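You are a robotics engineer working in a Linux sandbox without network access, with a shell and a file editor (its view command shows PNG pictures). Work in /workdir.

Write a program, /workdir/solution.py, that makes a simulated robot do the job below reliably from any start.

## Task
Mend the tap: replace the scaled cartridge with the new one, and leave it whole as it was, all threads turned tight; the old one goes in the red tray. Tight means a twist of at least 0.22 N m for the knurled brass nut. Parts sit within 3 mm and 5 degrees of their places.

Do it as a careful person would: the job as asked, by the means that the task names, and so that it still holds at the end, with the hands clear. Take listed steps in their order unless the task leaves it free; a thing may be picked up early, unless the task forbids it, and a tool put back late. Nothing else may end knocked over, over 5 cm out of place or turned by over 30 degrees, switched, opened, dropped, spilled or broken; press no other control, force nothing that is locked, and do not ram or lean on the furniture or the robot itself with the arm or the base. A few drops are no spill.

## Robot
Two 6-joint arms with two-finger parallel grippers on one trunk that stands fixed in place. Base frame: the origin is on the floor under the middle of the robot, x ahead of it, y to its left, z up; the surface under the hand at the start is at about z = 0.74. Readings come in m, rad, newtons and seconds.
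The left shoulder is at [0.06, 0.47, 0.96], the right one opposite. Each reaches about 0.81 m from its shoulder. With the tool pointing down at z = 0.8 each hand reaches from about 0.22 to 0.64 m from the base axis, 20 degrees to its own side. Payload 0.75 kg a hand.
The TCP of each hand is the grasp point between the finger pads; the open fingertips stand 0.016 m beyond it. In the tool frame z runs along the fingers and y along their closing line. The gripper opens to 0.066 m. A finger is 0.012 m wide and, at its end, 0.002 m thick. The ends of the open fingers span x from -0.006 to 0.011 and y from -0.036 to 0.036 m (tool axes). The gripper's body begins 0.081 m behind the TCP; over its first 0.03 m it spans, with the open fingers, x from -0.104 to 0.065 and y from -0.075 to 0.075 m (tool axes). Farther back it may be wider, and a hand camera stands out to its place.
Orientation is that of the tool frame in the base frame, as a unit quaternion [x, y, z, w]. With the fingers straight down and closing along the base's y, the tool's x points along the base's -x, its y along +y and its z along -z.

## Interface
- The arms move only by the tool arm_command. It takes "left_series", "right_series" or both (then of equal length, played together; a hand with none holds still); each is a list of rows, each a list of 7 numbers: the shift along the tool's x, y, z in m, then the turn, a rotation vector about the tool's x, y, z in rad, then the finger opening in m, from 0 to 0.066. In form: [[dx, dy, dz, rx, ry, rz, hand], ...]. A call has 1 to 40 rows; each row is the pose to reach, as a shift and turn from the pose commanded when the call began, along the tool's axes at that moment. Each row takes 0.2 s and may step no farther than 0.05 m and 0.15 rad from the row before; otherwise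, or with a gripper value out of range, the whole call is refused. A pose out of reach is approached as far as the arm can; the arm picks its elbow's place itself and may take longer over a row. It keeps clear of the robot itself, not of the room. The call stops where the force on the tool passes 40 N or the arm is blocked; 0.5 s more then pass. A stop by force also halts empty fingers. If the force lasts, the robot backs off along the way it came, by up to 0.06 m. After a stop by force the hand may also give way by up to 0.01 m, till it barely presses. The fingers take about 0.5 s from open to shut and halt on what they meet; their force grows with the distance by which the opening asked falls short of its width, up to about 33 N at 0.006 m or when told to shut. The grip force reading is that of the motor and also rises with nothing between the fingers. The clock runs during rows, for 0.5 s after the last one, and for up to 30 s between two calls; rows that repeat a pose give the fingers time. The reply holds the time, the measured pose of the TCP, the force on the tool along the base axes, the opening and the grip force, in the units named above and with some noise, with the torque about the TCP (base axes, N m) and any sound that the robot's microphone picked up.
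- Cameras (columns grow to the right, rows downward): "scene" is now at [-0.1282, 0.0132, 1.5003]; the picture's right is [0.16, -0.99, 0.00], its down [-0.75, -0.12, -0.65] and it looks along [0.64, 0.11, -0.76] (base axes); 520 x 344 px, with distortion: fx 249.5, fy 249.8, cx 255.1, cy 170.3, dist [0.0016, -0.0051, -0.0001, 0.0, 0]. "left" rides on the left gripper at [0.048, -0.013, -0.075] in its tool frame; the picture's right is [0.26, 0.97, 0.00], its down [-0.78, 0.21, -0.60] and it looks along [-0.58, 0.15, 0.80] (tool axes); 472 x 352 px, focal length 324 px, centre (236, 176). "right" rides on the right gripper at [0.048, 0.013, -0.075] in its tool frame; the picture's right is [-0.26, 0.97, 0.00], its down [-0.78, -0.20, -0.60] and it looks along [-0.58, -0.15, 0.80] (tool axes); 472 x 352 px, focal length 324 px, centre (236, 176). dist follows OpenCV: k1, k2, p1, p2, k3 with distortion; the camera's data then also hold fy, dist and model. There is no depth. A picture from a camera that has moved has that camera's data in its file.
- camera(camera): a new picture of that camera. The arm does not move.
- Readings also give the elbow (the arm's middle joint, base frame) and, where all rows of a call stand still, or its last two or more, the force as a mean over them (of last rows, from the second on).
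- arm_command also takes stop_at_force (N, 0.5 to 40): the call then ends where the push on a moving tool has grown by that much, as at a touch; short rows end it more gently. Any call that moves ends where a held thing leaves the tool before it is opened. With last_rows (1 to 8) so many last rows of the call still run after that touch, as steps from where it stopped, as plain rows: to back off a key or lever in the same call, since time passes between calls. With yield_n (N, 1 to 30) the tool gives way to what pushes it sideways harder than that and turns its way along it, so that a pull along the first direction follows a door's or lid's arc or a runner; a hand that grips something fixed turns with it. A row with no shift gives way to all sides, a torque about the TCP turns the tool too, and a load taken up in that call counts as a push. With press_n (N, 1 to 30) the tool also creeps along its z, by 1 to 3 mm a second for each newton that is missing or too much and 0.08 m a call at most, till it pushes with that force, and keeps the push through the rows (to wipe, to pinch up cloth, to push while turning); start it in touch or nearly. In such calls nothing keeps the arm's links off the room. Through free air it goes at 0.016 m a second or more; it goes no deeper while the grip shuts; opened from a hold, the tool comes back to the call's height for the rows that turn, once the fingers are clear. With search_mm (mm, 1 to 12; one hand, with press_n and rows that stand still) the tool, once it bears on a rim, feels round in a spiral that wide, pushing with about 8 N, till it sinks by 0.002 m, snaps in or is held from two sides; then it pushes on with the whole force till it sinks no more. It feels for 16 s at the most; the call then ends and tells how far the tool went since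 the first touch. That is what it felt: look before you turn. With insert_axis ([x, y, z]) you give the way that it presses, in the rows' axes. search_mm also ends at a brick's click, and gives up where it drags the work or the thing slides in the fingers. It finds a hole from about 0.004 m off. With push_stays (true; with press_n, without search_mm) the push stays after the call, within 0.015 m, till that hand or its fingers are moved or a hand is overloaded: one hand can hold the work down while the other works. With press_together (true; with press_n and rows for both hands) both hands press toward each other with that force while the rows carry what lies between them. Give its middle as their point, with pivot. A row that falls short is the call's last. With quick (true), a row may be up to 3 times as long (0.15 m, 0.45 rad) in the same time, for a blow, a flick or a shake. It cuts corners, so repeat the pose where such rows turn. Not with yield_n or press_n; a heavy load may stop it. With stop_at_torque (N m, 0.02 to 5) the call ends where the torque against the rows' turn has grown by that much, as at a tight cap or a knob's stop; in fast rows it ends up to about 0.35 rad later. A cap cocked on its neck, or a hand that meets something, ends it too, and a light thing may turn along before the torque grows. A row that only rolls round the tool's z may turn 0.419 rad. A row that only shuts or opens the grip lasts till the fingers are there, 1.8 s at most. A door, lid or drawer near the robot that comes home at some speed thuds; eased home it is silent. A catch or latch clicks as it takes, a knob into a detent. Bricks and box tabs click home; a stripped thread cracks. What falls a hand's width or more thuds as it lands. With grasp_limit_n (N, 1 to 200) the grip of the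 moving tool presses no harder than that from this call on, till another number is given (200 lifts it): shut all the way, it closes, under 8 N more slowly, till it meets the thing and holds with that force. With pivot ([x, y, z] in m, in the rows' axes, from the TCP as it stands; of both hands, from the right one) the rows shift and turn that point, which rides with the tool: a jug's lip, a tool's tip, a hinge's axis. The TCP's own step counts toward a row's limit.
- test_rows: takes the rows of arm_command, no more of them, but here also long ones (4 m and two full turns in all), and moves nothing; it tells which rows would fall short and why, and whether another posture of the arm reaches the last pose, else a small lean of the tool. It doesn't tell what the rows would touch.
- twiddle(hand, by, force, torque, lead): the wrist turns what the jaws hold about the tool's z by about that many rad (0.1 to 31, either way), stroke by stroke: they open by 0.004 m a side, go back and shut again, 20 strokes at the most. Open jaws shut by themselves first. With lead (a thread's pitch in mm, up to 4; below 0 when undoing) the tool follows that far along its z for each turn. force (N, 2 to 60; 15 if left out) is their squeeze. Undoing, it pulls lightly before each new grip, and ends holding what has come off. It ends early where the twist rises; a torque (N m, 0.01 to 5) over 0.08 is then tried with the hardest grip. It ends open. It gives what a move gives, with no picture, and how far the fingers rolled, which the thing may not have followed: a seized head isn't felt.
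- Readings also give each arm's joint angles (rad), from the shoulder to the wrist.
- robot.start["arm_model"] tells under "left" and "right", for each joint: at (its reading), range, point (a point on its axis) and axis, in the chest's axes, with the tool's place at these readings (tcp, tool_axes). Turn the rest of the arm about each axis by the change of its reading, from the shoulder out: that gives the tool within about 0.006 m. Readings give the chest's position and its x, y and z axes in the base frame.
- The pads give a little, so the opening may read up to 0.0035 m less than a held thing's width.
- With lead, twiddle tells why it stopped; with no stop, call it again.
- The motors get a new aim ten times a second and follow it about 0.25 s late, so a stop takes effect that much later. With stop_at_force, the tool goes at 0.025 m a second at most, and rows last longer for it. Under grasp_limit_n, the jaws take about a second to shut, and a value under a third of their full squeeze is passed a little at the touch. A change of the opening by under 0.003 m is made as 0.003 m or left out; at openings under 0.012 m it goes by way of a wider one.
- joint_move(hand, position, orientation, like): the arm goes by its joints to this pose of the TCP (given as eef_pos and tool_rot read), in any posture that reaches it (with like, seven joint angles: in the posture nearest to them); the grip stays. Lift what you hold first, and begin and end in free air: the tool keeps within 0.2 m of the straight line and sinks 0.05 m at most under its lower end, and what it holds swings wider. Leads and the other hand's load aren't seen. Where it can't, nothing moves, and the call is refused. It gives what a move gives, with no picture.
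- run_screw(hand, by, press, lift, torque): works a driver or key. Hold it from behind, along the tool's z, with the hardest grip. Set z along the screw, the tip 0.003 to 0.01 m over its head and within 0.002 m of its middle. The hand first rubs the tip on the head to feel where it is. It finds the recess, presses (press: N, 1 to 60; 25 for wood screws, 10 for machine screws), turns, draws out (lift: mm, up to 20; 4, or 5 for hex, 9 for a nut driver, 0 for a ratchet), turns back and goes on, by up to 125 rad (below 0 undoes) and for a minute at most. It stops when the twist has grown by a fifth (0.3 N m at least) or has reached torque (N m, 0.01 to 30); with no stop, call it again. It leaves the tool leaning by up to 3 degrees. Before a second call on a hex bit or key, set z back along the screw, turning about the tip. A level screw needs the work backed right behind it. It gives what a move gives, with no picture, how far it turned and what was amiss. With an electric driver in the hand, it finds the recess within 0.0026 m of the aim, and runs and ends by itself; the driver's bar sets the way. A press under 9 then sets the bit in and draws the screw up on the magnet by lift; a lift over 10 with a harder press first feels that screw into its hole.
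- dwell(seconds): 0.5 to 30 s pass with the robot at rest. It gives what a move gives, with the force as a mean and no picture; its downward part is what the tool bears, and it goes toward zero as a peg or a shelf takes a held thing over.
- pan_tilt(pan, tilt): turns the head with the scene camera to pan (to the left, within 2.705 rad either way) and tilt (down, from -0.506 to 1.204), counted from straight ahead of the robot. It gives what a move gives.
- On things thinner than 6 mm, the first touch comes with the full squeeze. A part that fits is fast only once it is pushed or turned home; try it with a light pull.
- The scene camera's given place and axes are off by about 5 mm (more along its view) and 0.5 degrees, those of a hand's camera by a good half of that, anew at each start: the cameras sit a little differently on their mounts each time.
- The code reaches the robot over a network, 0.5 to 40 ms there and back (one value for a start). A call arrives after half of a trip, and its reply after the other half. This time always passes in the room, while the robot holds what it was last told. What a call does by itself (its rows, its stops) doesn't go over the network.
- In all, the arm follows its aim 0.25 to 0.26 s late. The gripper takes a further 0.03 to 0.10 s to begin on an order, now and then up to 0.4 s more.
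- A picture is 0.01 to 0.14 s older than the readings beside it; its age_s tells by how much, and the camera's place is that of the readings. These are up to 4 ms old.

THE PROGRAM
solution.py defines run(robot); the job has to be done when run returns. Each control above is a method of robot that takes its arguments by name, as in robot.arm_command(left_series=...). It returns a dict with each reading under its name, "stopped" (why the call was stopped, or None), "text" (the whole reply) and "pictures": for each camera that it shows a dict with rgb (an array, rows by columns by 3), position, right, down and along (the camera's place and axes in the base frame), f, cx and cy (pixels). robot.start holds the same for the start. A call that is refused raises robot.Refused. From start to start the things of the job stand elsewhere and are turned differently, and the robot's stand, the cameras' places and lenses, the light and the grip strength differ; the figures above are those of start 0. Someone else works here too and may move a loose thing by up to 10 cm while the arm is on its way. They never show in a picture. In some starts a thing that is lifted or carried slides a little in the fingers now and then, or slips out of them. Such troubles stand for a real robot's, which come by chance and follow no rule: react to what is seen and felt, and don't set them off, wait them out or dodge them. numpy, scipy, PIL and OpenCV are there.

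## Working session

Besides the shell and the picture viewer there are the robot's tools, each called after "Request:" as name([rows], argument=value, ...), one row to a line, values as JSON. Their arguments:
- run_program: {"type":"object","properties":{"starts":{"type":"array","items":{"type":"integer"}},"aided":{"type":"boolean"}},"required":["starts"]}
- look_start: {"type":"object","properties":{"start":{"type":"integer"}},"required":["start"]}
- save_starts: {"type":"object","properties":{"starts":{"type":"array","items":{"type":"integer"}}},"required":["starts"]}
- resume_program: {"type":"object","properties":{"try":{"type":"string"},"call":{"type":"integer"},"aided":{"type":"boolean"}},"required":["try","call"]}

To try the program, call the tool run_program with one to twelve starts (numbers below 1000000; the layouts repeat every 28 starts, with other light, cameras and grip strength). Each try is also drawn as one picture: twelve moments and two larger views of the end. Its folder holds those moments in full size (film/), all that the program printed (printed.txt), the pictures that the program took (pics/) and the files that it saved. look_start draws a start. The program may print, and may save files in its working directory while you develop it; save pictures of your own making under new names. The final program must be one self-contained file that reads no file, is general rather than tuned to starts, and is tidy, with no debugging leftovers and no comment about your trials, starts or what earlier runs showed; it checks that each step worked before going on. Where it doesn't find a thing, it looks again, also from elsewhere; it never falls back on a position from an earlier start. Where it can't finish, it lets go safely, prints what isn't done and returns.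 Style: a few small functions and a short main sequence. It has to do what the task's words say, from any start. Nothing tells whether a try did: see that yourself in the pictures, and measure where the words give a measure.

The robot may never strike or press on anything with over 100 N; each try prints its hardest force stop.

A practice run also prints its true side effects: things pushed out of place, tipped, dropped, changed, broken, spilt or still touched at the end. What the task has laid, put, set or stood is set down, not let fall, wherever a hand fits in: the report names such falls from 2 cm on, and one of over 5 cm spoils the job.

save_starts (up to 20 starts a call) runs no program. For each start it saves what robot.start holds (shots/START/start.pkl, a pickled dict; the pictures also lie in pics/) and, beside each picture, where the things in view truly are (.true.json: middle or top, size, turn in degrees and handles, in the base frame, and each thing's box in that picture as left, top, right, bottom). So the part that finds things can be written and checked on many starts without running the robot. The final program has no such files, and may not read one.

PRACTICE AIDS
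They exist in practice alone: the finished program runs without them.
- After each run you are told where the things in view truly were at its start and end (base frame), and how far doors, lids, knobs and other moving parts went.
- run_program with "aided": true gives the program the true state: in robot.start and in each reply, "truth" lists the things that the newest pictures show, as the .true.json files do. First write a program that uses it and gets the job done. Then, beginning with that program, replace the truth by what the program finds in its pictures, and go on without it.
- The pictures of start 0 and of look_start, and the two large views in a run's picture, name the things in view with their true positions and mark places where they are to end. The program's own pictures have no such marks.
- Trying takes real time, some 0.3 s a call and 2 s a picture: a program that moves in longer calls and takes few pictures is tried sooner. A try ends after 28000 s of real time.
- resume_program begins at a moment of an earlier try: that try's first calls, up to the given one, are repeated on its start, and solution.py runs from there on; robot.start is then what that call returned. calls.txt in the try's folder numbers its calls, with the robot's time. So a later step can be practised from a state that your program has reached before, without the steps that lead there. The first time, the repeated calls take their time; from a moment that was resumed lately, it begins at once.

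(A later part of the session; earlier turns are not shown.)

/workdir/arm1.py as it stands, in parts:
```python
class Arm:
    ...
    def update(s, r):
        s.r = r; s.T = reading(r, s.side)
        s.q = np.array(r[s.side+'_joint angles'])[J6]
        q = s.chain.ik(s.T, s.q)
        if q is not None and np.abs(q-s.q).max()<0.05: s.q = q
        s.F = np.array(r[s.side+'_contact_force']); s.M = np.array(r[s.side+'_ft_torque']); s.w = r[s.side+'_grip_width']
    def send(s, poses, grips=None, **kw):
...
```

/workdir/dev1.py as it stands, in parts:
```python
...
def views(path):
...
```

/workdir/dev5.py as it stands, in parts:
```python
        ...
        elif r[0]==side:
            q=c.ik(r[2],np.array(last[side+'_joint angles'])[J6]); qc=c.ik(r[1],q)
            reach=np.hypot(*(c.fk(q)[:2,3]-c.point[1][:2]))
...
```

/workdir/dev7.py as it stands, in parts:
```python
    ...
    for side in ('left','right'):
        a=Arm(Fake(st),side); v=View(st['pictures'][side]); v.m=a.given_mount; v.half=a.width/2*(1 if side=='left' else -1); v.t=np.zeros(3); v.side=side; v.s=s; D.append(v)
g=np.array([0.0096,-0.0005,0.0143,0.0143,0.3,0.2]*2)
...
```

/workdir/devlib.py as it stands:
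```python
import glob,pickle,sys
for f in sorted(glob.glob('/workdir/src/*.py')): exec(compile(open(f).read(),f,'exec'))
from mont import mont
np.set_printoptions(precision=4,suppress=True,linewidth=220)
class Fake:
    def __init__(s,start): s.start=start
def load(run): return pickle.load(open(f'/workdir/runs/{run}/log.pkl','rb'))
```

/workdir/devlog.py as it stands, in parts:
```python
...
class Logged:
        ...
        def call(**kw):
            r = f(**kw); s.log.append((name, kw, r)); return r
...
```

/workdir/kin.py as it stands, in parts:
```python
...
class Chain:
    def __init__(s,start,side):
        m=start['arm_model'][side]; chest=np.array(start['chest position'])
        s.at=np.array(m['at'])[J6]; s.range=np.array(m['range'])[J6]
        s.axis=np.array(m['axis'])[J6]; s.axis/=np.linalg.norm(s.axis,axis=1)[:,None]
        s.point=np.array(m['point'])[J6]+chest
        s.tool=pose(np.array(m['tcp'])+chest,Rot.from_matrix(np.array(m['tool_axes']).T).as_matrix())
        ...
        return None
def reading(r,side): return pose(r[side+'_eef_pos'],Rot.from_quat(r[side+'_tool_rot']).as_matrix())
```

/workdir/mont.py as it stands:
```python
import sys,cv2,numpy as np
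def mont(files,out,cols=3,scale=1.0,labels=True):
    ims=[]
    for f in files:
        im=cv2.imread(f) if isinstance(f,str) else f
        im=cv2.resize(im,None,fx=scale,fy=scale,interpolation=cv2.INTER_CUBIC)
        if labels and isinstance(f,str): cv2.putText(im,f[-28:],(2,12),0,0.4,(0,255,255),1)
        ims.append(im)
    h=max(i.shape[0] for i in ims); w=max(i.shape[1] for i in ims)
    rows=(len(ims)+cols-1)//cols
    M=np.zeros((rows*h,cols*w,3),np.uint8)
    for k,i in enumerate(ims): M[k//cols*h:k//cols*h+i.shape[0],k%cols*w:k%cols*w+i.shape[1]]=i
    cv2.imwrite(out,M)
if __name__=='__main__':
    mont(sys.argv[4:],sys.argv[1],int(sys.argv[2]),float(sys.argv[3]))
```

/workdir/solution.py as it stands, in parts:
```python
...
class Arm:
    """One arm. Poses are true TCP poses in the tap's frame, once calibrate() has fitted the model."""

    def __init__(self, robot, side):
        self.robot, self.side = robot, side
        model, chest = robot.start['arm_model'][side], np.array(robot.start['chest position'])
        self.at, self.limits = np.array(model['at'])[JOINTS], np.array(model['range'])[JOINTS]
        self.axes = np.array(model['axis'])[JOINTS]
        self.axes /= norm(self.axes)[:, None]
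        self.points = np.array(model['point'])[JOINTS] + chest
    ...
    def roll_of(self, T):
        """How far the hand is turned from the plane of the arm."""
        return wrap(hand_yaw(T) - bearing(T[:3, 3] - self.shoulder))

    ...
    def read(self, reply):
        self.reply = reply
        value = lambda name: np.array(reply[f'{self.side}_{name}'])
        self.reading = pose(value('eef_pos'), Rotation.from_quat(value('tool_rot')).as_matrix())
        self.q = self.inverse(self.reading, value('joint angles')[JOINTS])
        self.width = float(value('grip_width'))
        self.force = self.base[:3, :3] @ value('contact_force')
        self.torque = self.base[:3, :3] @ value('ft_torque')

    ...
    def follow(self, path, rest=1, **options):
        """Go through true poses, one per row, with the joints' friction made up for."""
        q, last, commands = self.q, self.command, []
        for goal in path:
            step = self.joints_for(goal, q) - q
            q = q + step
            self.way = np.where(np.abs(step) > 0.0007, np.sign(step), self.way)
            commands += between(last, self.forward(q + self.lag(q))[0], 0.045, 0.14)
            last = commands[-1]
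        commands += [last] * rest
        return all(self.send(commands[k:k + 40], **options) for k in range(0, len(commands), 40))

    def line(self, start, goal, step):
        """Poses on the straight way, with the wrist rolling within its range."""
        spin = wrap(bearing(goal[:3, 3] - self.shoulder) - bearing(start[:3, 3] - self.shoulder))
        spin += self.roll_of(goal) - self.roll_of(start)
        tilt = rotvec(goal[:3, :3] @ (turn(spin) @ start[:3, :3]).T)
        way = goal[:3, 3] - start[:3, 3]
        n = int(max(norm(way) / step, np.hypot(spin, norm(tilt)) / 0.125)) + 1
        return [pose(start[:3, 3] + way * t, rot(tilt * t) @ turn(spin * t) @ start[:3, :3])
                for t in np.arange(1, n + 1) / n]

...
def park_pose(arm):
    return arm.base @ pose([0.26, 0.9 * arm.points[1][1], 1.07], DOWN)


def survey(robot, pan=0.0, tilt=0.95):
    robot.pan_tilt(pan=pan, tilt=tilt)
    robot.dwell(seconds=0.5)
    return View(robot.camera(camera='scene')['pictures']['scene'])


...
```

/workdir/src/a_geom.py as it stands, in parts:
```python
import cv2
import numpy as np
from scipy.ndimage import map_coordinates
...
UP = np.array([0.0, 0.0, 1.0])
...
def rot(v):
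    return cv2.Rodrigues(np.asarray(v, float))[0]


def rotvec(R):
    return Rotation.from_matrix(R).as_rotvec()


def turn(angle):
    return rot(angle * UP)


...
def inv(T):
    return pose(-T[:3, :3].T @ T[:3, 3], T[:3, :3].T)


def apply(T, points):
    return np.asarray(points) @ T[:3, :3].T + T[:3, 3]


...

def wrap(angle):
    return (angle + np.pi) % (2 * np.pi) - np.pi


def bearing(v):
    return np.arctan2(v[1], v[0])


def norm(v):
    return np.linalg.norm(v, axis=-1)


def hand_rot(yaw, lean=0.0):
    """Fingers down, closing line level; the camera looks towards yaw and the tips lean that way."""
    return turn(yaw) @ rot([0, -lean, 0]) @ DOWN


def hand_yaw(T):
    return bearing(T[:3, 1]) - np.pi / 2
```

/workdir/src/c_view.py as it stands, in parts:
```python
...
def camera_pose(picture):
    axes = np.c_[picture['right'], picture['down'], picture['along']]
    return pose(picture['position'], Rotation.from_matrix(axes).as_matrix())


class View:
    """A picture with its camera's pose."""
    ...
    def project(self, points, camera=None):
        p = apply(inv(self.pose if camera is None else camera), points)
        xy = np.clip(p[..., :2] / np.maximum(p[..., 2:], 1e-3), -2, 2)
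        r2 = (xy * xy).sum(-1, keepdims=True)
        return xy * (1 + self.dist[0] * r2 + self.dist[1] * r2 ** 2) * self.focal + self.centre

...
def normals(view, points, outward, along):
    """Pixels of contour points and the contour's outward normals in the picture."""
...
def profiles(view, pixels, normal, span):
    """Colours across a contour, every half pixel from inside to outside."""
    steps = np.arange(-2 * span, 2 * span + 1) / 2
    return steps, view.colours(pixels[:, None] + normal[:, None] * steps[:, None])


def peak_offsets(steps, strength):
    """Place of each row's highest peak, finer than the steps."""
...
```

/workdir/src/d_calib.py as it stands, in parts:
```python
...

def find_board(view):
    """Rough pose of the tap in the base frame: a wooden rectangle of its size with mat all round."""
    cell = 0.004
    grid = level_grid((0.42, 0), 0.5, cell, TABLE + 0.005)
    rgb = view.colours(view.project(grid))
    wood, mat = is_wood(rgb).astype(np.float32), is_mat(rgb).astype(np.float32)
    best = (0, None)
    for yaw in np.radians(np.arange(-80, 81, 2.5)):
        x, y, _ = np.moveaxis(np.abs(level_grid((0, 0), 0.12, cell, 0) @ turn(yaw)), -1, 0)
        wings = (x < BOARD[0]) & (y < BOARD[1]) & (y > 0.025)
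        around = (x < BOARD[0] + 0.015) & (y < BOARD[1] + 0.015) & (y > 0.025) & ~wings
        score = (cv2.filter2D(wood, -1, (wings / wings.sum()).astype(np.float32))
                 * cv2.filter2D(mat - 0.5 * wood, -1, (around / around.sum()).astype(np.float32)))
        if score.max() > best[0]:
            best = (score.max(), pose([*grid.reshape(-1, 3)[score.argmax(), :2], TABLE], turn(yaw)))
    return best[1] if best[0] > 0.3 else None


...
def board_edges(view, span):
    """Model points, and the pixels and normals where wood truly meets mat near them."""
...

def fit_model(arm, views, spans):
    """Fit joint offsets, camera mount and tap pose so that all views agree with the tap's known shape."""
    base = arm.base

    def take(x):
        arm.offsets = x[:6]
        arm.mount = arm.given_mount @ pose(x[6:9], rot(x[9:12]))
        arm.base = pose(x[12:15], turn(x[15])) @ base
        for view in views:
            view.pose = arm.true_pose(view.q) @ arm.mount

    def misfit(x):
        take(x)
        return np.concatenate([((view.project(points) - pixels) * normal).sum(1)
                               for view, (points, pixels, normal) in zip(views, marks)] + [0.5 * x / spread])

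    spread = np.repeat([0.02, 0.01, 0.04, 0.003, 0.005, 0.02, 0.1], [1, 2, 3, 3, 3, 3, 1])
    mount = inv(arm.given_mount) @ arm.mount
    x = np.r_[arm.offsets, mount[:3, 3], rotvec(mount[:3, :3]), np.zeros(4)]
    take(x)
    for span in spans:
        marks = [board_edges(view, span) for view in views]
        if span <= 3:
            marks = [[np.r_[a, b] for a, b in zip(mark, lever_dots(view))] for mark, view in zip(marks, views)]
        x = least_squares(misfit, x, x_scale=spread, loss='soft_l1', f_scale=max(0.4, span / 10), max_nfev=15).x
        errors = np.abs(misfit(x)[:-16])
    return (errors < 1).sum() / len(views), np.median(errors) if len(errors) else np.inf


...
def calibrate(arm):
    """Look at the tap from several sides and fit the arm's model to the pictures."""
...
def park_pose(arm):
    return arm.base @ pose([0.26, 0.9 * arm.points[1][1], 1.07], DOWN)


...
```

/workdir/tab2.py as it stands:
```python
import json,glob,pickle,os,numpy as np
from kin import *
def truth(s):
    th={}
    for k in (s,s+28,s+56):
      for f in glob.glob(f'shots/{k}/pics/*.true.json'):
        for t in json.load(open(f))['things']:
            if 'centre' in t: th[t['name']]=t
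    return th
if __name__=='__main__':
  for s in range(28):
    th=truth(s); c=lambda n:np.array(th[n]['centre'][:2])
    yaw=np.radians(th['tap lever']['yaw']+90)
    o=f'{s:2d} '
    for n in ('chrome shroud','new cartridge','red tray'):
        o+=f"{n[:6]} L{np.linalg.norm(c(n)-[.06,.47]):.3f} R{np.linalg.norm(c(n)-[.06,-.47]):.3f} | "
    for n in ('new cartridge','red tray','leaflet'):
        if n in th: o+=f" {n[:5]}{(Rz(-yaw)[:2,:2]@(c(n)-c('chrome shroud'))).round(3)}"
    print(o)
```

View /workdir/v/a.png

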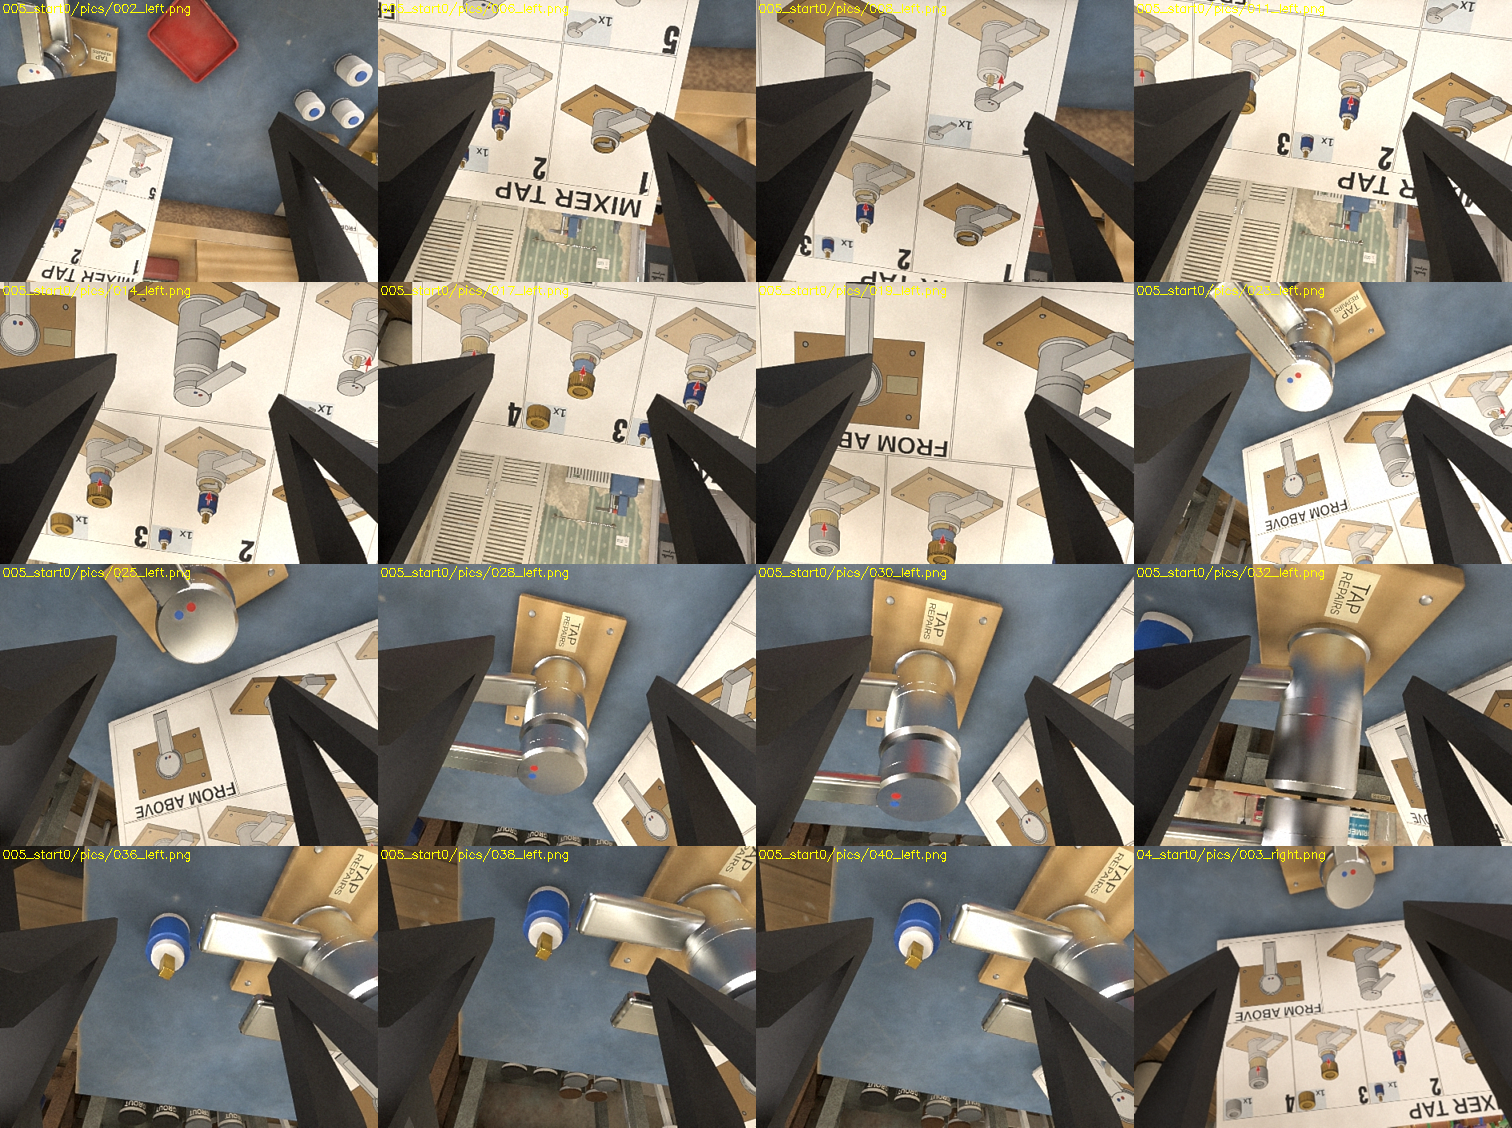

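```bash
cd /workdir && cp src/b_arm.py old_b_arm.py && cat > src/b_arm.py <<'EOF'
# ---------------------------------------------------------------- arms

JOINTS = [0, 1, 3, 4, 5, 6]
OPEN = 0.066
UPPER, CRANK, FORE, WRIST = 0.30588, 0.1974, 0.3, 0.19975    # link lengths; the upper arm's bend
REACH = 0.600                                                # shoulder to wrist, with the elbow still bent


def pitch(angle):
    return rot([0, angle, 0])


class Arm:
    """One arm. Poses are true TCP poses in the tap's frame, once calibrate() has fitted the model."""

    def __init__(self, robot, side):
        self.robot, self.side = robot, side
        model = robot.start['arm_model'][side]
        self.sense = np.array([1, 1, 1, 1, 1, 1] if side == 'right' else [-1, 1, 1, -1, 1, -1])
        self.root = np.array(robot.start['chest position']) + model['point'][1]
        self.offsets, self.base = np.zeros(6), np.eye(4)
        self.grip, self.way = OPEN, np.ones(6)
        self.read(robot.start)
        self.aim = self.q
        self.mount = self.given_mount = inv(self.forward(self.q)) @ camera_pose(robot.start['pictures'][side])

    def forward(self, q):
        """TCP pose in the base frame."""
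        R = turn(q[0]) @ pitch(q[1] + q[2])
        wrist = self.root + UPPER * turn(q[0]) @ pitch(q[1] + CRANK) @ UP + FORE * R @ UP
        R = R @ turn(q[3]) @ pitch(q[4]) @ turn(q[5])
        return pose(wrist + WRIST * R @ UP, R)

    def inverse(self, T):
        """Joints for a TCP pose in the base frame; beyond reach the arm points at it."""
        wrist = T[:3, 3] - WRIST * T[:3, 2] - self.root
        bend = np.arccos(np.clip((wrist @ wrist - UPPER ** 2 - FORE ** 2) / (2 * UPPER * FORE), -0.9, 0.999))
        upper = np.arctan2(norm(wrist[:2]), wrist[2]) - np.arctan2(FORE * np.sin(bend), UPPER + FORE * np.cos(bend))
        M = (turn(bearing(wrist)) @ pitch(upper + bend)).T @ T[:3, :3]
        return np.array([bearing(wrist), upper - CRANK, bend + CRANK,
                         bearing(M[:, 2]), np.arccos(M[2, 2]), np.arctan2(M[2, 1], -M[2, 0])])

    def jacobian(self, q):
        T = self.forward(q)
        return np.transpose([gap(T, self.forward(q + 1e-5 * e)) / 1e-5 for e in np.eye(6)])

    def fuse(self, q, T):
        """The joint readings, refined by a pose reading."""
        weight = np.repeat([8.0, 1.0], 3)
        J = self.jacobian(q) * weight[:, None]
        return q + np.linalg.solve(J.T @ J + 0.5 * np.eye(6), J.T @ (weight * gap(self.forward(q), T)))

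    def true_pose(self, q):
        return self.base @ self.forward(q + self.offsets)

    def joints_for(self, goal):
        return self.inverse(inv(self.base) @ goal) - self.offsets

    @property
    def pose(self):
        return self.true_pose(self.q)

    @property
    def shoulder(self):
        return apply(self.base, self.root)

    def roll_of(self, T):
        """How far the hand is turned from the plane of the arm."""
        return wrap(hand_yaw(T) - bearing(T[:3, 3] - self.shoulder))

    def reaches(self, T):
        wrist = T[:3, 3] - WRIST * T[:3, 2] - self.shoulder
        return norm(wrist) < REACH and norm(wrist[:2]) > 0.15 and abs(self.roll_of(T)) < 2.9

    def read(self, reply):
        self.reply = reply
        value = lambda name: np.array(reply[f'{self.side}_{name}'])
        reading = pose(value('eef_pos'), Rotation.from_quat(value('tool_rot')).as_matrix())
        self.q = self.fuse(value('joint angles')[JOINTS] * self.sense, reading)
        self.width = float(value('grip_width'))
        self.force = self.base[:3, :3] @ value('contact_force')
        self.torque = self.base[:3, :3] @ value('ft_torque')

    def lag(self, q, way):
        """By how much the aim must lead each joint, against its friction and the arm's weight."""
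        out = norm((self.forward(q)[:3, 3] - self.root)[:2]) - 0.55
        ahead = [0.0025, -0.005 - 0.025 * out, -0.004, 0.0025, 0.0045, 0.0033]
        back = [-0.0025, -0.050 - 0.084 * out, -0.014, -0.0025, -0.0035, -0.0033]
        return np.where(way > 0, ahead, back)

    def send(self, aims, grips=None, **options):
        """Play joint aims, one per row. False if the robot stopped the call."""
        start, rows = inv(self.forward(self.aim)), []
        for k, aim in enumerate(aims):
            step = start @ self.forward(aim)
            rows.append([*step[:3, 3].tolist(), *rotvec(step[:3, :3]).tolist(), grips[k] if grips else self.grip])
        self.read(self.robot.arm_command(**{self.side + '_series': rows}, **options))
        self.aim = self.q if self.reply['stopped'] else aims[-1]
        return not self.reply['stopped']

    def play(self, aims, rest=1, **options):
        """Play joint aims, with rows put in where a step would be too long."""
        rows = [self.aim]
        for aim in aims:
            step = gap(self.forward(rows[-1]), self.forward(aim))
            n = int(max(norm(step[:3]) / 0.043, norm(step[3:]) / 0.135)) + 1
            rows += list(np.linspace(rows[-1], aim, n + 1)[1:])
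        rows = rows[1:] + rows[-1:] * rest
        return all(self.send(rows[k:k + 40], **options) for k in range(0, len(rows), 40))

    def follow(self, path, **options):
        """Go through true poses, one per row, with the joints' friction made up for."""
        q, aims = self.q, []
        for goal in path:
            step = self.joints_for(goal) - q
            self.way = np.where(np.abs(step) > 0.0007, np.sign(step), self.way)
            q = q + step
            aims.append(q + self.lag(q, self.way))
        return self.play(aims, **options)

    def line(self, start, goal, step):
        """Poses on the straight way, with the wrist rolling within its range."""
        spin = wrap(bearing(goal[:3, 3] - self.shoulder) - bearing(start[:3, 3] - self.shoulder))
        spin += self.roll_of(goal) - self.roll_of(start)
        tilt = rotvec(goal[:3, :3] @ (turn(spin) @ start[:3, :3]).T)
        way = goal[:3, 3] - start[:3, 3]
        n = int(max(norm(way) / step, np.hypot(spin, norm(tilt)) / 0.125)) + 1
        return [pose(start[:3, 3] + way * t, rot(tilt * t) @ turn(spin * t) @ start[:3, :3])
                for t in np.arange(1, n + 1) / n]

    def go(self, *goals, step=0.025, **options):
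        path = [self.pose]
        for goal in goals:
            path += self.line(path[-1], goal, step)
        return self.follow(path[1:], **options)

    def settle(self, goal, within=0.0005):
        """Trim the aim till the hand stands at the goal; small errors are left to the light joints."""
        weight = np.repeat([1.0, 0.03], 3)
        for _ in range(5):
            error = gap(self.forward(self.q + self.offsets), inv(self.base) @ goal)
            if norm(error[:3]) < within and norm(error[3:]) < 0.015:
                return True
            J = self.jacobian(self.q + self.offsets) * weight[:, None]
            cost = np.array([0.01, 0.15 if norm(error[:3]) < 0.004 else 0.02, 0.01, 0.01, 0.01, 0.002])
            step = np.linalg.solve(J.T @ J + np.diag(cost ** 2), J.T @ (weight * error))
            moves = np.abs(step) > [0.0004, 0.002, 0.0006, 0.001, 0.001, 0.002]
            way = np.where(moves, np.sign(step), self.way)
            aim = self.aim + moves * step + self.lag(self.q, way) - self.lag(self.q, self.way)
            self.way = way
            if not self.play([aim], rest=2):
                break
        return False

    def set_grip(self, width, **options):
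        self.grip = width
        self.send([self.aim] * 3, **options)

    def jump(self, goal):
        """A free move by the joints; it also tells us exactly what the aim is."""
        self.aim = self.joints_for(goal)
        T = self.forward(self.aim)
        self.read(self.robot.joint_move(hand=self.side, position=T[:3, 3].tolist(),
                                        orientation=Rotation.from_matrix(T[:3, :3]).as_quat().tolist(),
                                        like=np.insert(self.aim * self.sense, 2, 0).tolist()))

    def look(self):
        view = View(self.robot.camera(camera=self.side)['pictures'][self.side])
        view.q = self.fuse(self.q, view.pose @ inv(self.given_mount))
        view.pose = self.true_pose(view.q) @ self.mount
        return view


EOF
python3 - <<'EOF'
s=open('/workdir/src/a_geom.py').read()
s=s.replace('''def wrap(angle):''','''def gap(A, B):
    """The shift and the turn that lead from pose A to pose B."""
    return np.r_[B[:3, 3] - A[:3, 3], rotvec(B[:3, :3] @ A[:3, :3].T)]


def wrap(angle):''')
open('/workdir/src/a_geom.py','w').write(s)
EOF
cat > t1.py <<'EOF'
from devlib import *
for run in ('007_start0','007_start29','009_start9'):
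    L=load(run)
    for side in ('left','right'):
        a=Arm(Fake(L[0][2]),side); E=[];E2=[];E3=[]
        for n,kw,r in L:
            if n in('arm_command','joint_move'):
                a.read(r); T=pose(r[side+'_eef_pos'],Rotation.from_quat(r[side+'_tool_rot']).as_matrix())
                q0=np.array(r[side+'_joint angles'])[JOINTS]*a.sense
                E.append(np.r_[gap(a.forward(q0),T)]); E2.append(np.r_[gap(a.forward(a.q),T),a.q-q0]); E3.append(a.inverse(a.forward(a.q))-a.q)
        print(run,side,np.mean(E,0)*1000,np.std(E,0)*1000); print('   ',np.std(E2,0)*1000, np.abs(E3).max())
        print(a.given_mount[:3,3])
print(L[0][2]['pictures']['left'].keys(), {k:v for k,v in L[0][2]['pictures']['left'].items() if k!='rgb'})
EOF
OMP_NUM_THREADS=1 python3 t1.py
```

```text
007_start0 left [-0.2712  0.2464 -0.1722 -0.3088  0.1488  0.6839] [0.2528 0.2174 0.3203 0.9666 1.2043 0.9217]
    [0.0309 0.0419 0.0162 0.5728 0.5298 0.2625 0.6431 0.6258 0.5791 0.5622 0.4283 0.4383] 8.881784197001252e-16
[ 0.0492 -0.0125 -0.0751]
007_start0 right [-0.3386 -0.0309 -0.3318 -0.2901  0.1641 -0.4357] [0.2604 0.1651 0.5147 0.8796 0.9991 1.1872]
    [0.0222 0.0271 0.0316 0.3428 0.4066 0.3075 0.5308 0.6175 0.9136 0.426  0.459  0.5985] 1.887379141862766e-15
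[ 0.0483  0.0124 -0.0755]
007_start29 left [-0.1623  0.063   0.1105 -0.4205 -0.2538  0.6085] [0.3134 0.2723 0.4705 1.1236 1.0982 1.2063]
    [0.0252 0.0327 0.0311 0.5308 0.5208 0.3448 0.64   0.6238 0.7568 0.6838 0.7612 0.6827] 2.3869795029440866e-15
[ 0.0491 -0.0126 -0.075 ]
007_start29 right [-0.0628 -0.1849  0.1873  0.4325  0.0741 -0.5214] [0.223  0.2718 0.3642 0.8883 0.8953 1.1216]
    [0.0242 0.0256 0.0216 0.3075 0.3804 0.2657 0.6025 0.6724 0.7754 0.453  0.5241 0.4977] 1.1102230246251565e-15
[ 0.0484  0.0125 -0.0752]
009_start9 left [-0.1889  0.2876  0.1806  0.147  -0.4354  1.0086] [0.3527 0.3491 0.2857 0.8696 0.8082 1.0502]
    [0.033  0.0596 0.0176 0.6299 0.476  0.408  0.6838 0.5668 0.4987 0.5572 0.5026 0.7036] 4.9960036108132044e-15
[ 0.0493 -0.0124 -0.075 ]
009_start9 right [-0.2043  0.0135 -0.2389  0.7639  0.3242 -0.1587] [0.1689 0.1668 0.2185 0.4417 0.4906 0.8003]
    [0.0144 0.0168 0.0163 0.2915 0.2636 0.2325 0.332  0.297  0.3105 0.2569 0.3459 0.3667] 8.604228440844963e-15
[ 0.0482  0.0123 -0.0754]
dict_keys(['position', 'right', 'down', 'along', 'f', 'cx', 'cy', 'age_s', 'rgb']) {'position': array([0.3042, 0.2121, 1.1417]), 'right': array([-0.2546,  0.967 ,  0.007 ]), 'down': array([0.7818, 0.2015, 0.59  ]), 'along': array([ 0.5691,  0.1557, -0.8074]), 'f': 323.5, 'cx': 236.0, 'cy': 176.0, 'age_s': 0.04}
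```

```bash
cd /workdir && python3 - <<'EOF'
s=open('/workdir/src/b_arm.py').read()
s=s.replace('''    def fuse(self, q, T):
        """The joint readings, refined by a pose reading."""
        weight = np.repeat([8.0, 1.0], 3)''','''    def fuse(self, q, T, weight=(8, 8, 8, 1, 1, 1)):
        """The joint readings, refined by a pose reading."""
        weight = np.array(weight)''')
s=s.replace("view.q = self.fuse(self.q, view.pose @ inv(self.given_mount))","view.q = self.fuse(self.q, view.pose @ inv(self.given_mount), (30, 30, 30, 10, 10, 10))")
open('/workdir/src/b_arm.py','w').write(s)
s=open('/workdir/src/d_calib.py').read()
s=s.replace('''def fit_model(arm, views, spans):''','''def finger_edges(arm, views, span):
    """Points on the outline of the open fingertips (tool frame), and where the pictures show them."""
    rows = []
    for y in (-OPEN / 2, OPEN / 2):
        corners = np.insert(FINGERS[int(y * arm.mount[1, 3] < 0)], 1, y, axis=1)
        for p, q, outward in zip(corners, corners[1:], ([1, 0, 0], [0, 0, 1], [-1, 0, 0])):
            rows += [(p + t * (q - p), outward, (q - p) / norm(q - p)) for t in np.linspace(0.15, 0.85, 6)]
    points, outward, along = np.moveaxis(np.array(rows, float), 1, 0)
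    view = copy.copy(views[0])
    view.rgb, view.pose = np.mean([v.rgb for v in views], 0), arm.mount
    pixels, normal = normals(view, points, outward, along)
    steps, rgb = profiles(view, pixels, normal, span + 1)
    bright = np.log(rgb.mean(-1) + 10)
    strength = bright[:, 4:] - bright[:, :-4]
    seen = strength.max(1) > 0.25
    return points[seen], (pixels + normal * peak_offsets(steps[2:-2], strength)[:, None])[seen], normal[seen]


def fit_model(arm, views, spans):''')
s=s.replace('''        return np.concatenate([((view.project(points) - pixels) * normal).sum(1)
                               for view, (points, pixels, normal) in zip(views, marks)] + [0.5 * x / spread])
''','''        errors = [((view.project(points) - pixels) * normal).sum(1)
                  for view, (points, pixels, normal) in zip(views, marks)]
        fingers = ((views[0].project(tips[0], arm.mount) - tips[1]) * tips[2]).sum(1)
        return np.concatenate([0.5 * x / spread, fingers] + errors)
''')
s=s.replace('''        marks = [board_edges(view, span) for view in views]
''','''        tips = finger_edges(arm, views, min(span, 20))
        marks = [board_edges(view, span) for view in views]
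''')
s=s.replace("errors = np.abs(misfit(x)[:-16])","errors = np.abs(misfit(x)[len(x) + len(tips[0]):])")
s=s.replace('''

def find_board(view):''','''FINGERS = np.array([[[0.0168, -0.0051], [0.0095, 0.0149], [-0.0011, 0.0154], [-0.0027, -0.0046]],
                    [[0.0159, -0.0060], [0.0096, 0.0140], [-0.0005, 0.0140], [-0.0047, -0.0060]]])   # x, z


def find_board(view):''')
s=s.replace("0.9 * arm.points[1][1]","0.9 * arm.root[1]")
open('/workdir/src/d_calib.py','w').write(s)
s=open('/workdir/src/a_geom.py').read()
s=s.replace("import cv2\n","import copy\n\nimport cv2\n",1)
open('/workdir/src/a_geom.py','w').write(s)
EOF
sed -n 1,12p src/d_calib.py
cat > t2.py <<'EOF'
from devlib import *
from tab2 import truth
import time
for run,lay in (('007_start0',0),('007_start29',1)):
    L=load(run); th=truth(lay); c=th['chrome shroud']['centre']; yaw=np.radians(th['tap lever']['yaw']+90)
    for side in ('left','right'):
      for sub in (slice(None),slice(0,None,4),slice(1,None,4),slice(2,None,4)):
        a=Arm(Fake(L[0][2]),side); a.base=inv(pose([c[0]+0.003,c[1]-0.003,0.74],turn(yaw))); V=[]
        for n,kw,r in L:
            if n in('arm_command','joint_move'): a.read(r)
            if n=='camera' and kw['camera']==side:
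                class R: camera=lambda s,camera:r
                a.robot=R(); V.append(a.look())
        V=V[sub]; t=time.time()
        fit_model(a,V,(30,15,8)); e=fit_model(a,V,(20,10,5,3,2))
        if sub==slice(None): ref=a; G=pose([0,0,0.09],hand_rot(0)); qref=a.joints_for(G)
        tips=finger_edges(a,V,2)
        print(run,side,len(V),np.round(e,2),np.degrees(a.offsets).round(2),(a.mount[:3,3]-a.given_mount[:3,3]).round(4),(inv(a.base)[:3,3]-[c[0],c[1],.74]).round(4),(gap(G,a.true_pose(qref))*1000).round(1),len(tips[0]),np.median(np.abs(((V[0].project(tips[0], a.mount) - tips[1]) * tips[2]).sum(1))).round(2),round(time.time()-t,1))
EOF
OMP_NUM_THREADS=1 python3 t2.py
```

```text
# ---------------------------------------------------------------- finding the tap, calibrating on it

TABLE = 0.74
BOARD = np.array([0.05, 0.075, 0.009])                                  # half depth, half width, height
DOTS = np.array([[-0.0114, 0.004, 0.1358], [-0.0114, -0.004, 0.1358]])   # red and blue, on the lever
FINGERS = np.array([[[0.0168, -0.0051], [0.0095, 0.0149], [-0.0011, 0.0154], [-0.0027, -0.0046]],
                    [[0.0159, -0.0060], [0.0096, 0.0140], [-0.0005, 0.0140], [-0.0047, -0.0060]]])   # x, z


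def find_board(view):
    """Rough pose of the tap in the base frame: a wooden rectangle of its size with mat all round."""
    cell = 0.004
007_start0 left 30 [64.6   0.16] [-0.01  0.4  -0.18  0.16 -0.67  2.79] [ 0.0025 -0.0051 -0.0014] [0.0024 0.     0.0011] [-0.  0. -0.  0.  0. -0.] 36 1.02 3.2
007_start0 left 8 [69.88  0.18] [-0.02  0.24 -0.43  0.17 -0.22  2.22] [ 0.0028 -0.0043 -0.0028] [0.0018 0.0011 0.0049] [ 0.5 -1.  -1.   0.8  0.5 10.6] 36 0.38 0.9
007_start0 left 8 [55.12  0.17] [-0.02  0.13 -0.22  0.2  -0.37  2.14] [ 0.0028 -0.0043 -0.0029] [0.0021 0.0011 0.0051] [ 0.2 -0.8 -1.2  0.4 -0.6  9.6] 36 0.22 0.8
007_start0 left 7 [67.86  0.14] [-0.01  0.56 -0.55  0.24 -0.51  2.52] [ 0.0027 -0.0044 -0.0031] [ 0.0032 -0.0005  0.0032] [-0.1  0.1 -1.9  0.3 -1.4  8.6] 36 0.19 0.7
007_start0 right 20 [65.    0.22] [-0.14 -0.19 -0.15  2.89  0.49  1.49] [-0.0027  0.0004  0.0018] [-0.0085  0.0059  0.0026] [-5.7 -8.2 -1.2 -0.   0.  -0. ] 36 0.83 2.0
007_start0 right 5 [66.    0.19] [-0.13 -0.17 -0.38  2.91  0.82  1.63] [-0.0023  0.0005  0.0011] [-0.0092  0.0053  0.0042] [-5.4 -8.  -1.8 -1.5  1.5 -0.5] 36 0.21 0.6
007_start0 right 5 [67.6   0.18] [-0.14 -0.31  0.1   2.89  0.34  1.55] [-0.0025  0.0006  0.001 ] [-0.0086  0.0054  0.0032] [-5.5 -7.7 -1.9  0.2 -0.1 -0.3] 36 0.11 0.6
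007_start0 right 5 [62.6   0.22] [-0.15 -0.78 -0.3   2.94  1.24  1.63] [-0.0025  0.0006  0.0012] [-0.0093  0.004   0.009 ] [-5.4 -7.1 -0.6  0.3  0.8  0.2] 36 0.21 0.6
007_start29 left 30 [63.17  0.15] [-0.07  0.21  0.17  2.7  -0.59  0.53] [ 0.0015  0.0004 -0.0015] [0.0063 0.0066 0.0018] [-0.3  0.3 -0.1  0.   0.   0. ] 36 0.19 3.0
007_start29 left 8 [64.    0.12] [-0.08  0.07 -0.03  2.7  -0.23  0.35] [ 0.002   0.0009 -0.0026] [0.0057 0.0073 0.0052] [ 0.1 -0.2 -1.   0.3  0.2  5.2] 36 0.18 0.9
007_start29 left 8 [62.75  0.16] [-0.07  0.26  0.13  2.77 -0.56  0.33] [ 0.0021  0.001  -0.0025] [0.0067 0.0069 0.0026] [-0.5  0.3 -1.2  1.3 -0.6  3.6] 36 0.22 0.9
007_start29 left 7 [62.29  0.1 ] [-0.07  0.06  0.13  2.81 -0.35  0.35] [ 0.0021  0.0011 -0.0028] [0.0061 0.0077 0.0047] [ 0.1 -0.2 -1.1  1.8 -1.1  5.2] 36 0.17 0.8
007_start29 right 20 [61.85  0.17] [-0.06  0.01  0.11  1.26  0.06  1.03] [ 0.0023  0.002  -0.0007] [-0.0042  0.0023  0.0026] [-0. -0.  0. -0.  0. -0.] 36 0.4 2.1
007_start29 right 5 [65.    0.15] [-0.06  0.    0.08  1.21  0.11  1.35] [ 0.0028  0.0016 -0.0018] [-0.0038  0.002   0.0037] [-0.3  0.2 -0.8 -0.7 -0.6 -3. ] 36 0.12 0.6
007_start29 right 5 [71.6   0.14] [-0.06  0.01  0.09  1.22  0.14  1.27] [ 0.0029  0.0016 -0.0019] [-0.0044  0.0017  0.0041] [ 0.2  0.4 -1.3 -1.3  0.  -3.2] 36 0.14 0.5
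007_start29 right 5 [54.6   0.19] [-0.05  0.13  0.11  1.2   0.05  1.26] [ 0.0029  0.0018 -0.0015] [-0.004   0.0018  0.0027] [-0.3  0.3 -1.2 -2.2  0.3 -4.6] 36 0.25 0.6
```

```bash
cd /workdir && head -20 runs/009_start9/calls.txt | cut -c1-200; wc -l runs/009_start9/calls.txt; python3 -c "
import pickle
L=pickle.load(open('runs/009_start9/log.pkl','rb')); print(len(L)); print([l[0] for l in L[:20]]); print(L[1][2]['text']); print(L[1][2].keys())"; cat runs/009_start9/printed.txt | tail -30
```

```text
1 1.4 s joint_move
2 3.0 s joint_move
3 4.1 s pan_tilt
4 5.1 s dwell
5 5.2 s camera
6 9.5 s arm_command
7 9.5 s camera
8 11.7 s arm_command
9 11.7 s camera
10 13.8 s arm_command
11 13.9 s camera
12 18.6 s arm_command
13 18.6 s camera
14 20.7 s arm_command
15 20.8 s camera
16 22.9 s arm_command
17 22.9 s camera
18 25.5 s arm_command
19 26.4 s arm_command
20 27.5 s arm_command
68 runs/009_start9/calls.txt
69
['start', 'joint_move', 'joint_move', 'pan_tilt', 'dwell', 'camera', 'arm_command', 'camera', 'arm_command', 'camera', 'arm_command', 'camera', 'arm_command', 'camera', 'arm_command', 'camera', 'arm_command', 'camera', 'arm_command', 'arm_command']
t: 1.4
left_eef_pos: [0.2635, 0.4217, 1.066]
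left_tool_rot: [-0.001, 1.0, 0.003, -0.01]
left_contact_force: [7.8, -3.5, 2.6]
left_ft_torque: [-0.02, -0.27, 0.03]
left_grip_width: 0.0659
left_finger_force: 0.1
left_joint angles: [0.236, -0.483, 0.0, 2.012, -0.002, 1.632, 0.236]
left_elbow: [-0.0241, 0.49, 1.2528]
right_eef_pos: [0.3294, -0.1294, 1.0358]
right_tool_rot: [0.0, 1.0, -0.004, -0.004]
right_contact_force: [1.8, 2.2, 1.4]
right_ft_torque: [-0.19, 0.06, -0.02]
right_grip_width: 0.0659
right_finger_force: 0.1
right_joint angles: [0.901, 0.267, 0.0, 1.295, 0.002, 1.592, 0.901]
right_elbow: [0.145, -0.3629, 1.2341]
chest position: [-0.0, -0.0001, 0.9601]
chest axes: [[1.0, 0.0001, 0.0], [-0.0001, 1.0, 0.0], [0.0, 0.0, 1.0]]
head pan, tilt: [0.26, 0.798]
dict_keys(['stopped', 'text', 't', 'left_eef_pos', 'left_tool_rot', 'left_contact_force', 'left_ft_torque', 'left_grip_width', 'left_finger_force', 'left_joint angles', 'left_elbow', 'right_eef_pos', 'right_tool_rot', 'right_contact_force', 'right_ft_torque', 'right_grip_width', 'right_finger_force', 'right_joint angles', 'right_elbow', 'chest position', 'chest axes', 'head pan, tilt', 'pictures'])
[0.464 0.028 0.74 ] 0.0
calib left 6 72.66666666666667 0.131318066800999 [-0.11 -0.14 -0.15  4.01  1.02 -0.55] [-0.0013 -0.0023  0.0066] [0.4494 0.0185 0.7422]
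go t25.5 p[ -1.1   0.4 200.3] tilt[9.2 0.2] yaw0.1 F[-11.9  13.6  -3.3] M[-0.06 -0.    0.03] w65.9 ff0.0 err[-1.1  0.4  0.3] [ 0.1 -0.   0.1]
settle False 6 t31.2 p[ -0.7   0.9 195.9] tilt[8.7 0.6] yaw0.1 F[-0.   1.7 -5.6] M[-0.11 -0.19 -0.05] w65.9 ff0.0 err[-0.7  0.9 -4.1] [0.6 0.4 0.1]
go t32.4 p[-1.000e+00 -1.000e-01  1.682e+02] tilt[5.7 0.3] yaw0.1 F[-12.3  14.4  -2.8] M[-0.12 -0.18  0.  ] w65.9 ff0.1 err[-1.  -0.1 -1.8] [ 0.3 -0.   0.1]
settle True 5 t37.1 p[ -0.4  -0.2 169.9] tilt[5.6 0. ] yaw-0.5 F[ 6.7 -9.3  2.5] M[0.21 0.11 0.06] w65.9 ff0.2 err[-0.4 -0.2 -0.1] [ 0.   0.1 -0.5]
go t38.0 p[ -0.2  -0.  190.7] tilt[7.8 0.1] yaw-0.0 F[ 3.  -3.5 -3.9] M[-0.24 -0.07 -0.01] w65.9 ff0.1 err[-0.2 -0.   0.7] [ 0.1  0.2 -0. ]
settle True 1 t38.9 p[ 1.000e-01 -3.000e-01  1.903e+02] tilt[ 8.3 -0.3] yaw0.1 F[ 16.5 -18.2   1.6] M[0.19 0.18 0.01] w65.9 ff0.1 err[ 0.1 -0.3  0.3] [-0.3 -0.3  0.1]
go t40.6 p[-9.950e+01 -1.000e-01  1.908e+02] tilt[0.2 0. ] yaw0.1 F[ 12.  -16.4   1.1] M[0.27 0.1  0.  ] w65.9 ff0.0 err[ 0.5 -0.1  0.8] [ 0.  -0.2  0.1]
settle False 6 t46.2 p[-100.1   -0.6  190.7] tilt[ 0.3 -0.3] yaw-0.1 F[  9.6 -12.9  -0.3] M[-0.15 -0.17 -0.04] w65.9 ff0.1 err[-0.1 -0.6  0.7] [-0.3 -0.3 -0.1]
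go t47.9 p[  0.5   0.7 190.5] tilt[ 7.8 -0. ] yaw0.1 F[-5.5  6.7  0.3] M[-0.    0.08  0.02] w65.9 ff0.1 err[0.5 0.7 0.5] [-0.   0.2  0.1]
settle False 6 t53.7 p[  0.5  -0.7 191.3] tilt[ 8.3 -0.5] yaw0.0 F[ 13.2 -15.3   1.3] M[0.23 0.08 0.1 ] w65.9 ff0.0 err[ 0.5 -0.7  1.3] [-0.5 -0.3  0. ]
go t54.8 p[-1.000e-01 -1.100e+00  1.629e+02] tilt[ 5.6 -0.1] yaw-0.3 F[-5.4  6.1  1.2] M[-0.13 -0.   -0.01] w65.9 ff0.1 err[-0.1 -1.1 -2.1] [-0.1  0.1 -0.3]
settle False 6 t60.4 p[-1.000e-01  3.000e-01  1.673e+02] tilt[5.9 0.2] yaw0.2 F[-9.  10.1 -0.6] M[-0.08  0.04  0.  ] w65.9 ff0.0 err[-0.1  0.3  2.3] [ 0.2 -0.1  0.2]
calib right 5 48.8 0.06885404044831742 [-0.12  0.   -0.04  2.86  0.41 -0.18] [ 0.0023 -0.0024  0.0021] [0.4531 0.038  0.7405]
```

```bash
cd /workdir && cat > devlog.py <<'EOF'

import pickle as _pk, base64 as _b64, io as _io
np.set_printoptions(precision=4,suppress=True,linewidth=220)
class Logged:
    """dev only: records every call and reply"""
    def __init__(s, robot):
        s._r = robot; s.start = robot.start; s.Refused = robot.Refused
        s.log = [('start', {}, robot.start)]; s.cps = {}; s.n = RESUME[0]
    def __getattr__(s, name):
        f = getattr(s._r, name)
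        def call(**kw):
            r = f(**kw); s.log.append((name, kw, r)); s.n += 1; return r
        return call
    def note(s, *a): s.log.append(('note', {}, s.dumps(a)))
    def dumps(s, state):
        f = _io.BytesIO(); p = _pk.Pickler(f)
        def pid(o):
            if o is s: return 'robot'
            if isinstance(o, type) and o.__name__ in globals() and globals()[o.__name__] is o and o.__module__ == Logged.__module__: return o.__name__
        p.persistent_id = pid; p.dump(state); return f.getvalue()
    def cp(s, name, state):
        s.cps[name] = (s.n, s.dumps(state)); print('CP', name, s.n)
    def resume(s):
        u = _pk.Unpickler(_io.BytesIO(_b64.b64decode(RESUME[1])))
        u.persistent_load = lambda k: s if k == 'robot' else globals()[k]
        return u.load()
    def save(s): _pk.dump(s.log, open('log.pkl', 'wb')); _pk.dump(s.cps, open('cps.pkl', 'wb'))
def st(a,tag='',goal=None):
    T=a.pose
    o=f"{tag} t{a.reply['t']} p{(T[:3,3]*1000).round(1)} tilt{np.degrees(T[:2,2]).round(1)} yaw{np.degrees(wrap(hand_yaw(T))):.1f} F{a.force.round(1)} M{a.torque.round(2)} w{a.width*1000:.1f} ff{a.reply[a.side+'_finger_force']}"
    if goal is not None: o+=f" err{((T[:3,3]-goal[:3,3])*1000).round(1)} {np.degrees(rotvec(T[:3,:3]@goal[:3,:3].T)).round(1)}"
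    if a.reply['stopped']: o+=' STOP '+a.reply['stopped']
    extra=[l for l in a.reply['text'].split('\n') if not l.startswith(('t:','left_','right_','chest','head pan','left joints','right joints','stops so far'))]
    print(o,*extra)
def run(robot):
    robot = Logged(robot)
    try: main(robot)
    finally: robot.save()
EOF
cat > mk.py <<'EOF'
import sys,glob,pickle,base64
exp=sys.argv[1]
src=''.join(open(f).read() for f in sorted(glob.glob('/workdir/src/*.py')))
res=(0,'')
if len(sys.argv)>2:
    n,b=pickle.load(open(f'/workdir/runs/{sys.argv[2]}/cps.pkl','rb'))[sys.argv[3]]
    res=(n,base64.b64encode(b).decode()); print('resume',sys.argv[2],'call',n,len(b))
out=src+f'\nRESUME={res!r}\n'+open('/workdir/devlog.py').read()+open(exp).read()
compile(out,'solution.py','exec')
open('/workdir/solution.py','w').write(out)
EOF
cat > devlib.py <<'EOF'
import glob,pickle,sys,io
for f in sorted(glob.glob('/workdir/src/*.py')): exec(compile(open(f).read(),f,'exec'))
from mont import mont
np.set_printoptions(precision=4,suppress=True,linewidth=220)
class Fake:
    def __init__(s,start): s.start=start
def load(run): return pickle.load(open(f'/workdir/runs/{run}/log.pkl','rb'))
def loads(b):
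    u=pickle.Unpickler(io.BytesIO(b)); u.persistent_load=lambda k: None if k=='robot' else globals()[k]; return u.load()
def notes(run): return [loads(r) for n,kw,r in load(run) if n=='note']
def cps(run): return {k:(n,loads(b)) for k,(n,b) in pickle.load(open(f'/workdir/runs/{run}/cps.pkl','rb')).items()}
EOF
cat > exp1.py <<'EOF'
def main(robot):
    arms=[Arm(robot,s) for s in ('left','right')]
    for a in arms: a.jump(park_pose(a))
    scene=survey(robot); tap=find_board(scene); print(tap[:3,3],np.degrees(bearing(tap[:3,0])))
    for a in arms: a.base=inv(tap)
    a=min(arms,key=lambda a:norm(a.shoulder[:2]))
    calibrate(a)
    robot.cp('cal',arms)
    for z,x,y in ((0.19,0,0),(0.17,0,0),(0.19,0,0),(0.19,-0.1,0),(0.19,0,0),(0.165,0,0)):
        for lean in np.arange(0,0.6,0.02):
            G=pose([x,y,z],hand_rot(0,lean))
            if a.reaches(G): break
        a.go(G); st(a,'go',G); n=robot.n; ok=a.settle(G); st(a,f'settle {ok} {robot.n-n}',G)
    robot.cp('above',arms)
EOF
python3 mk.py exp1.py
```

```text
(no output)
```

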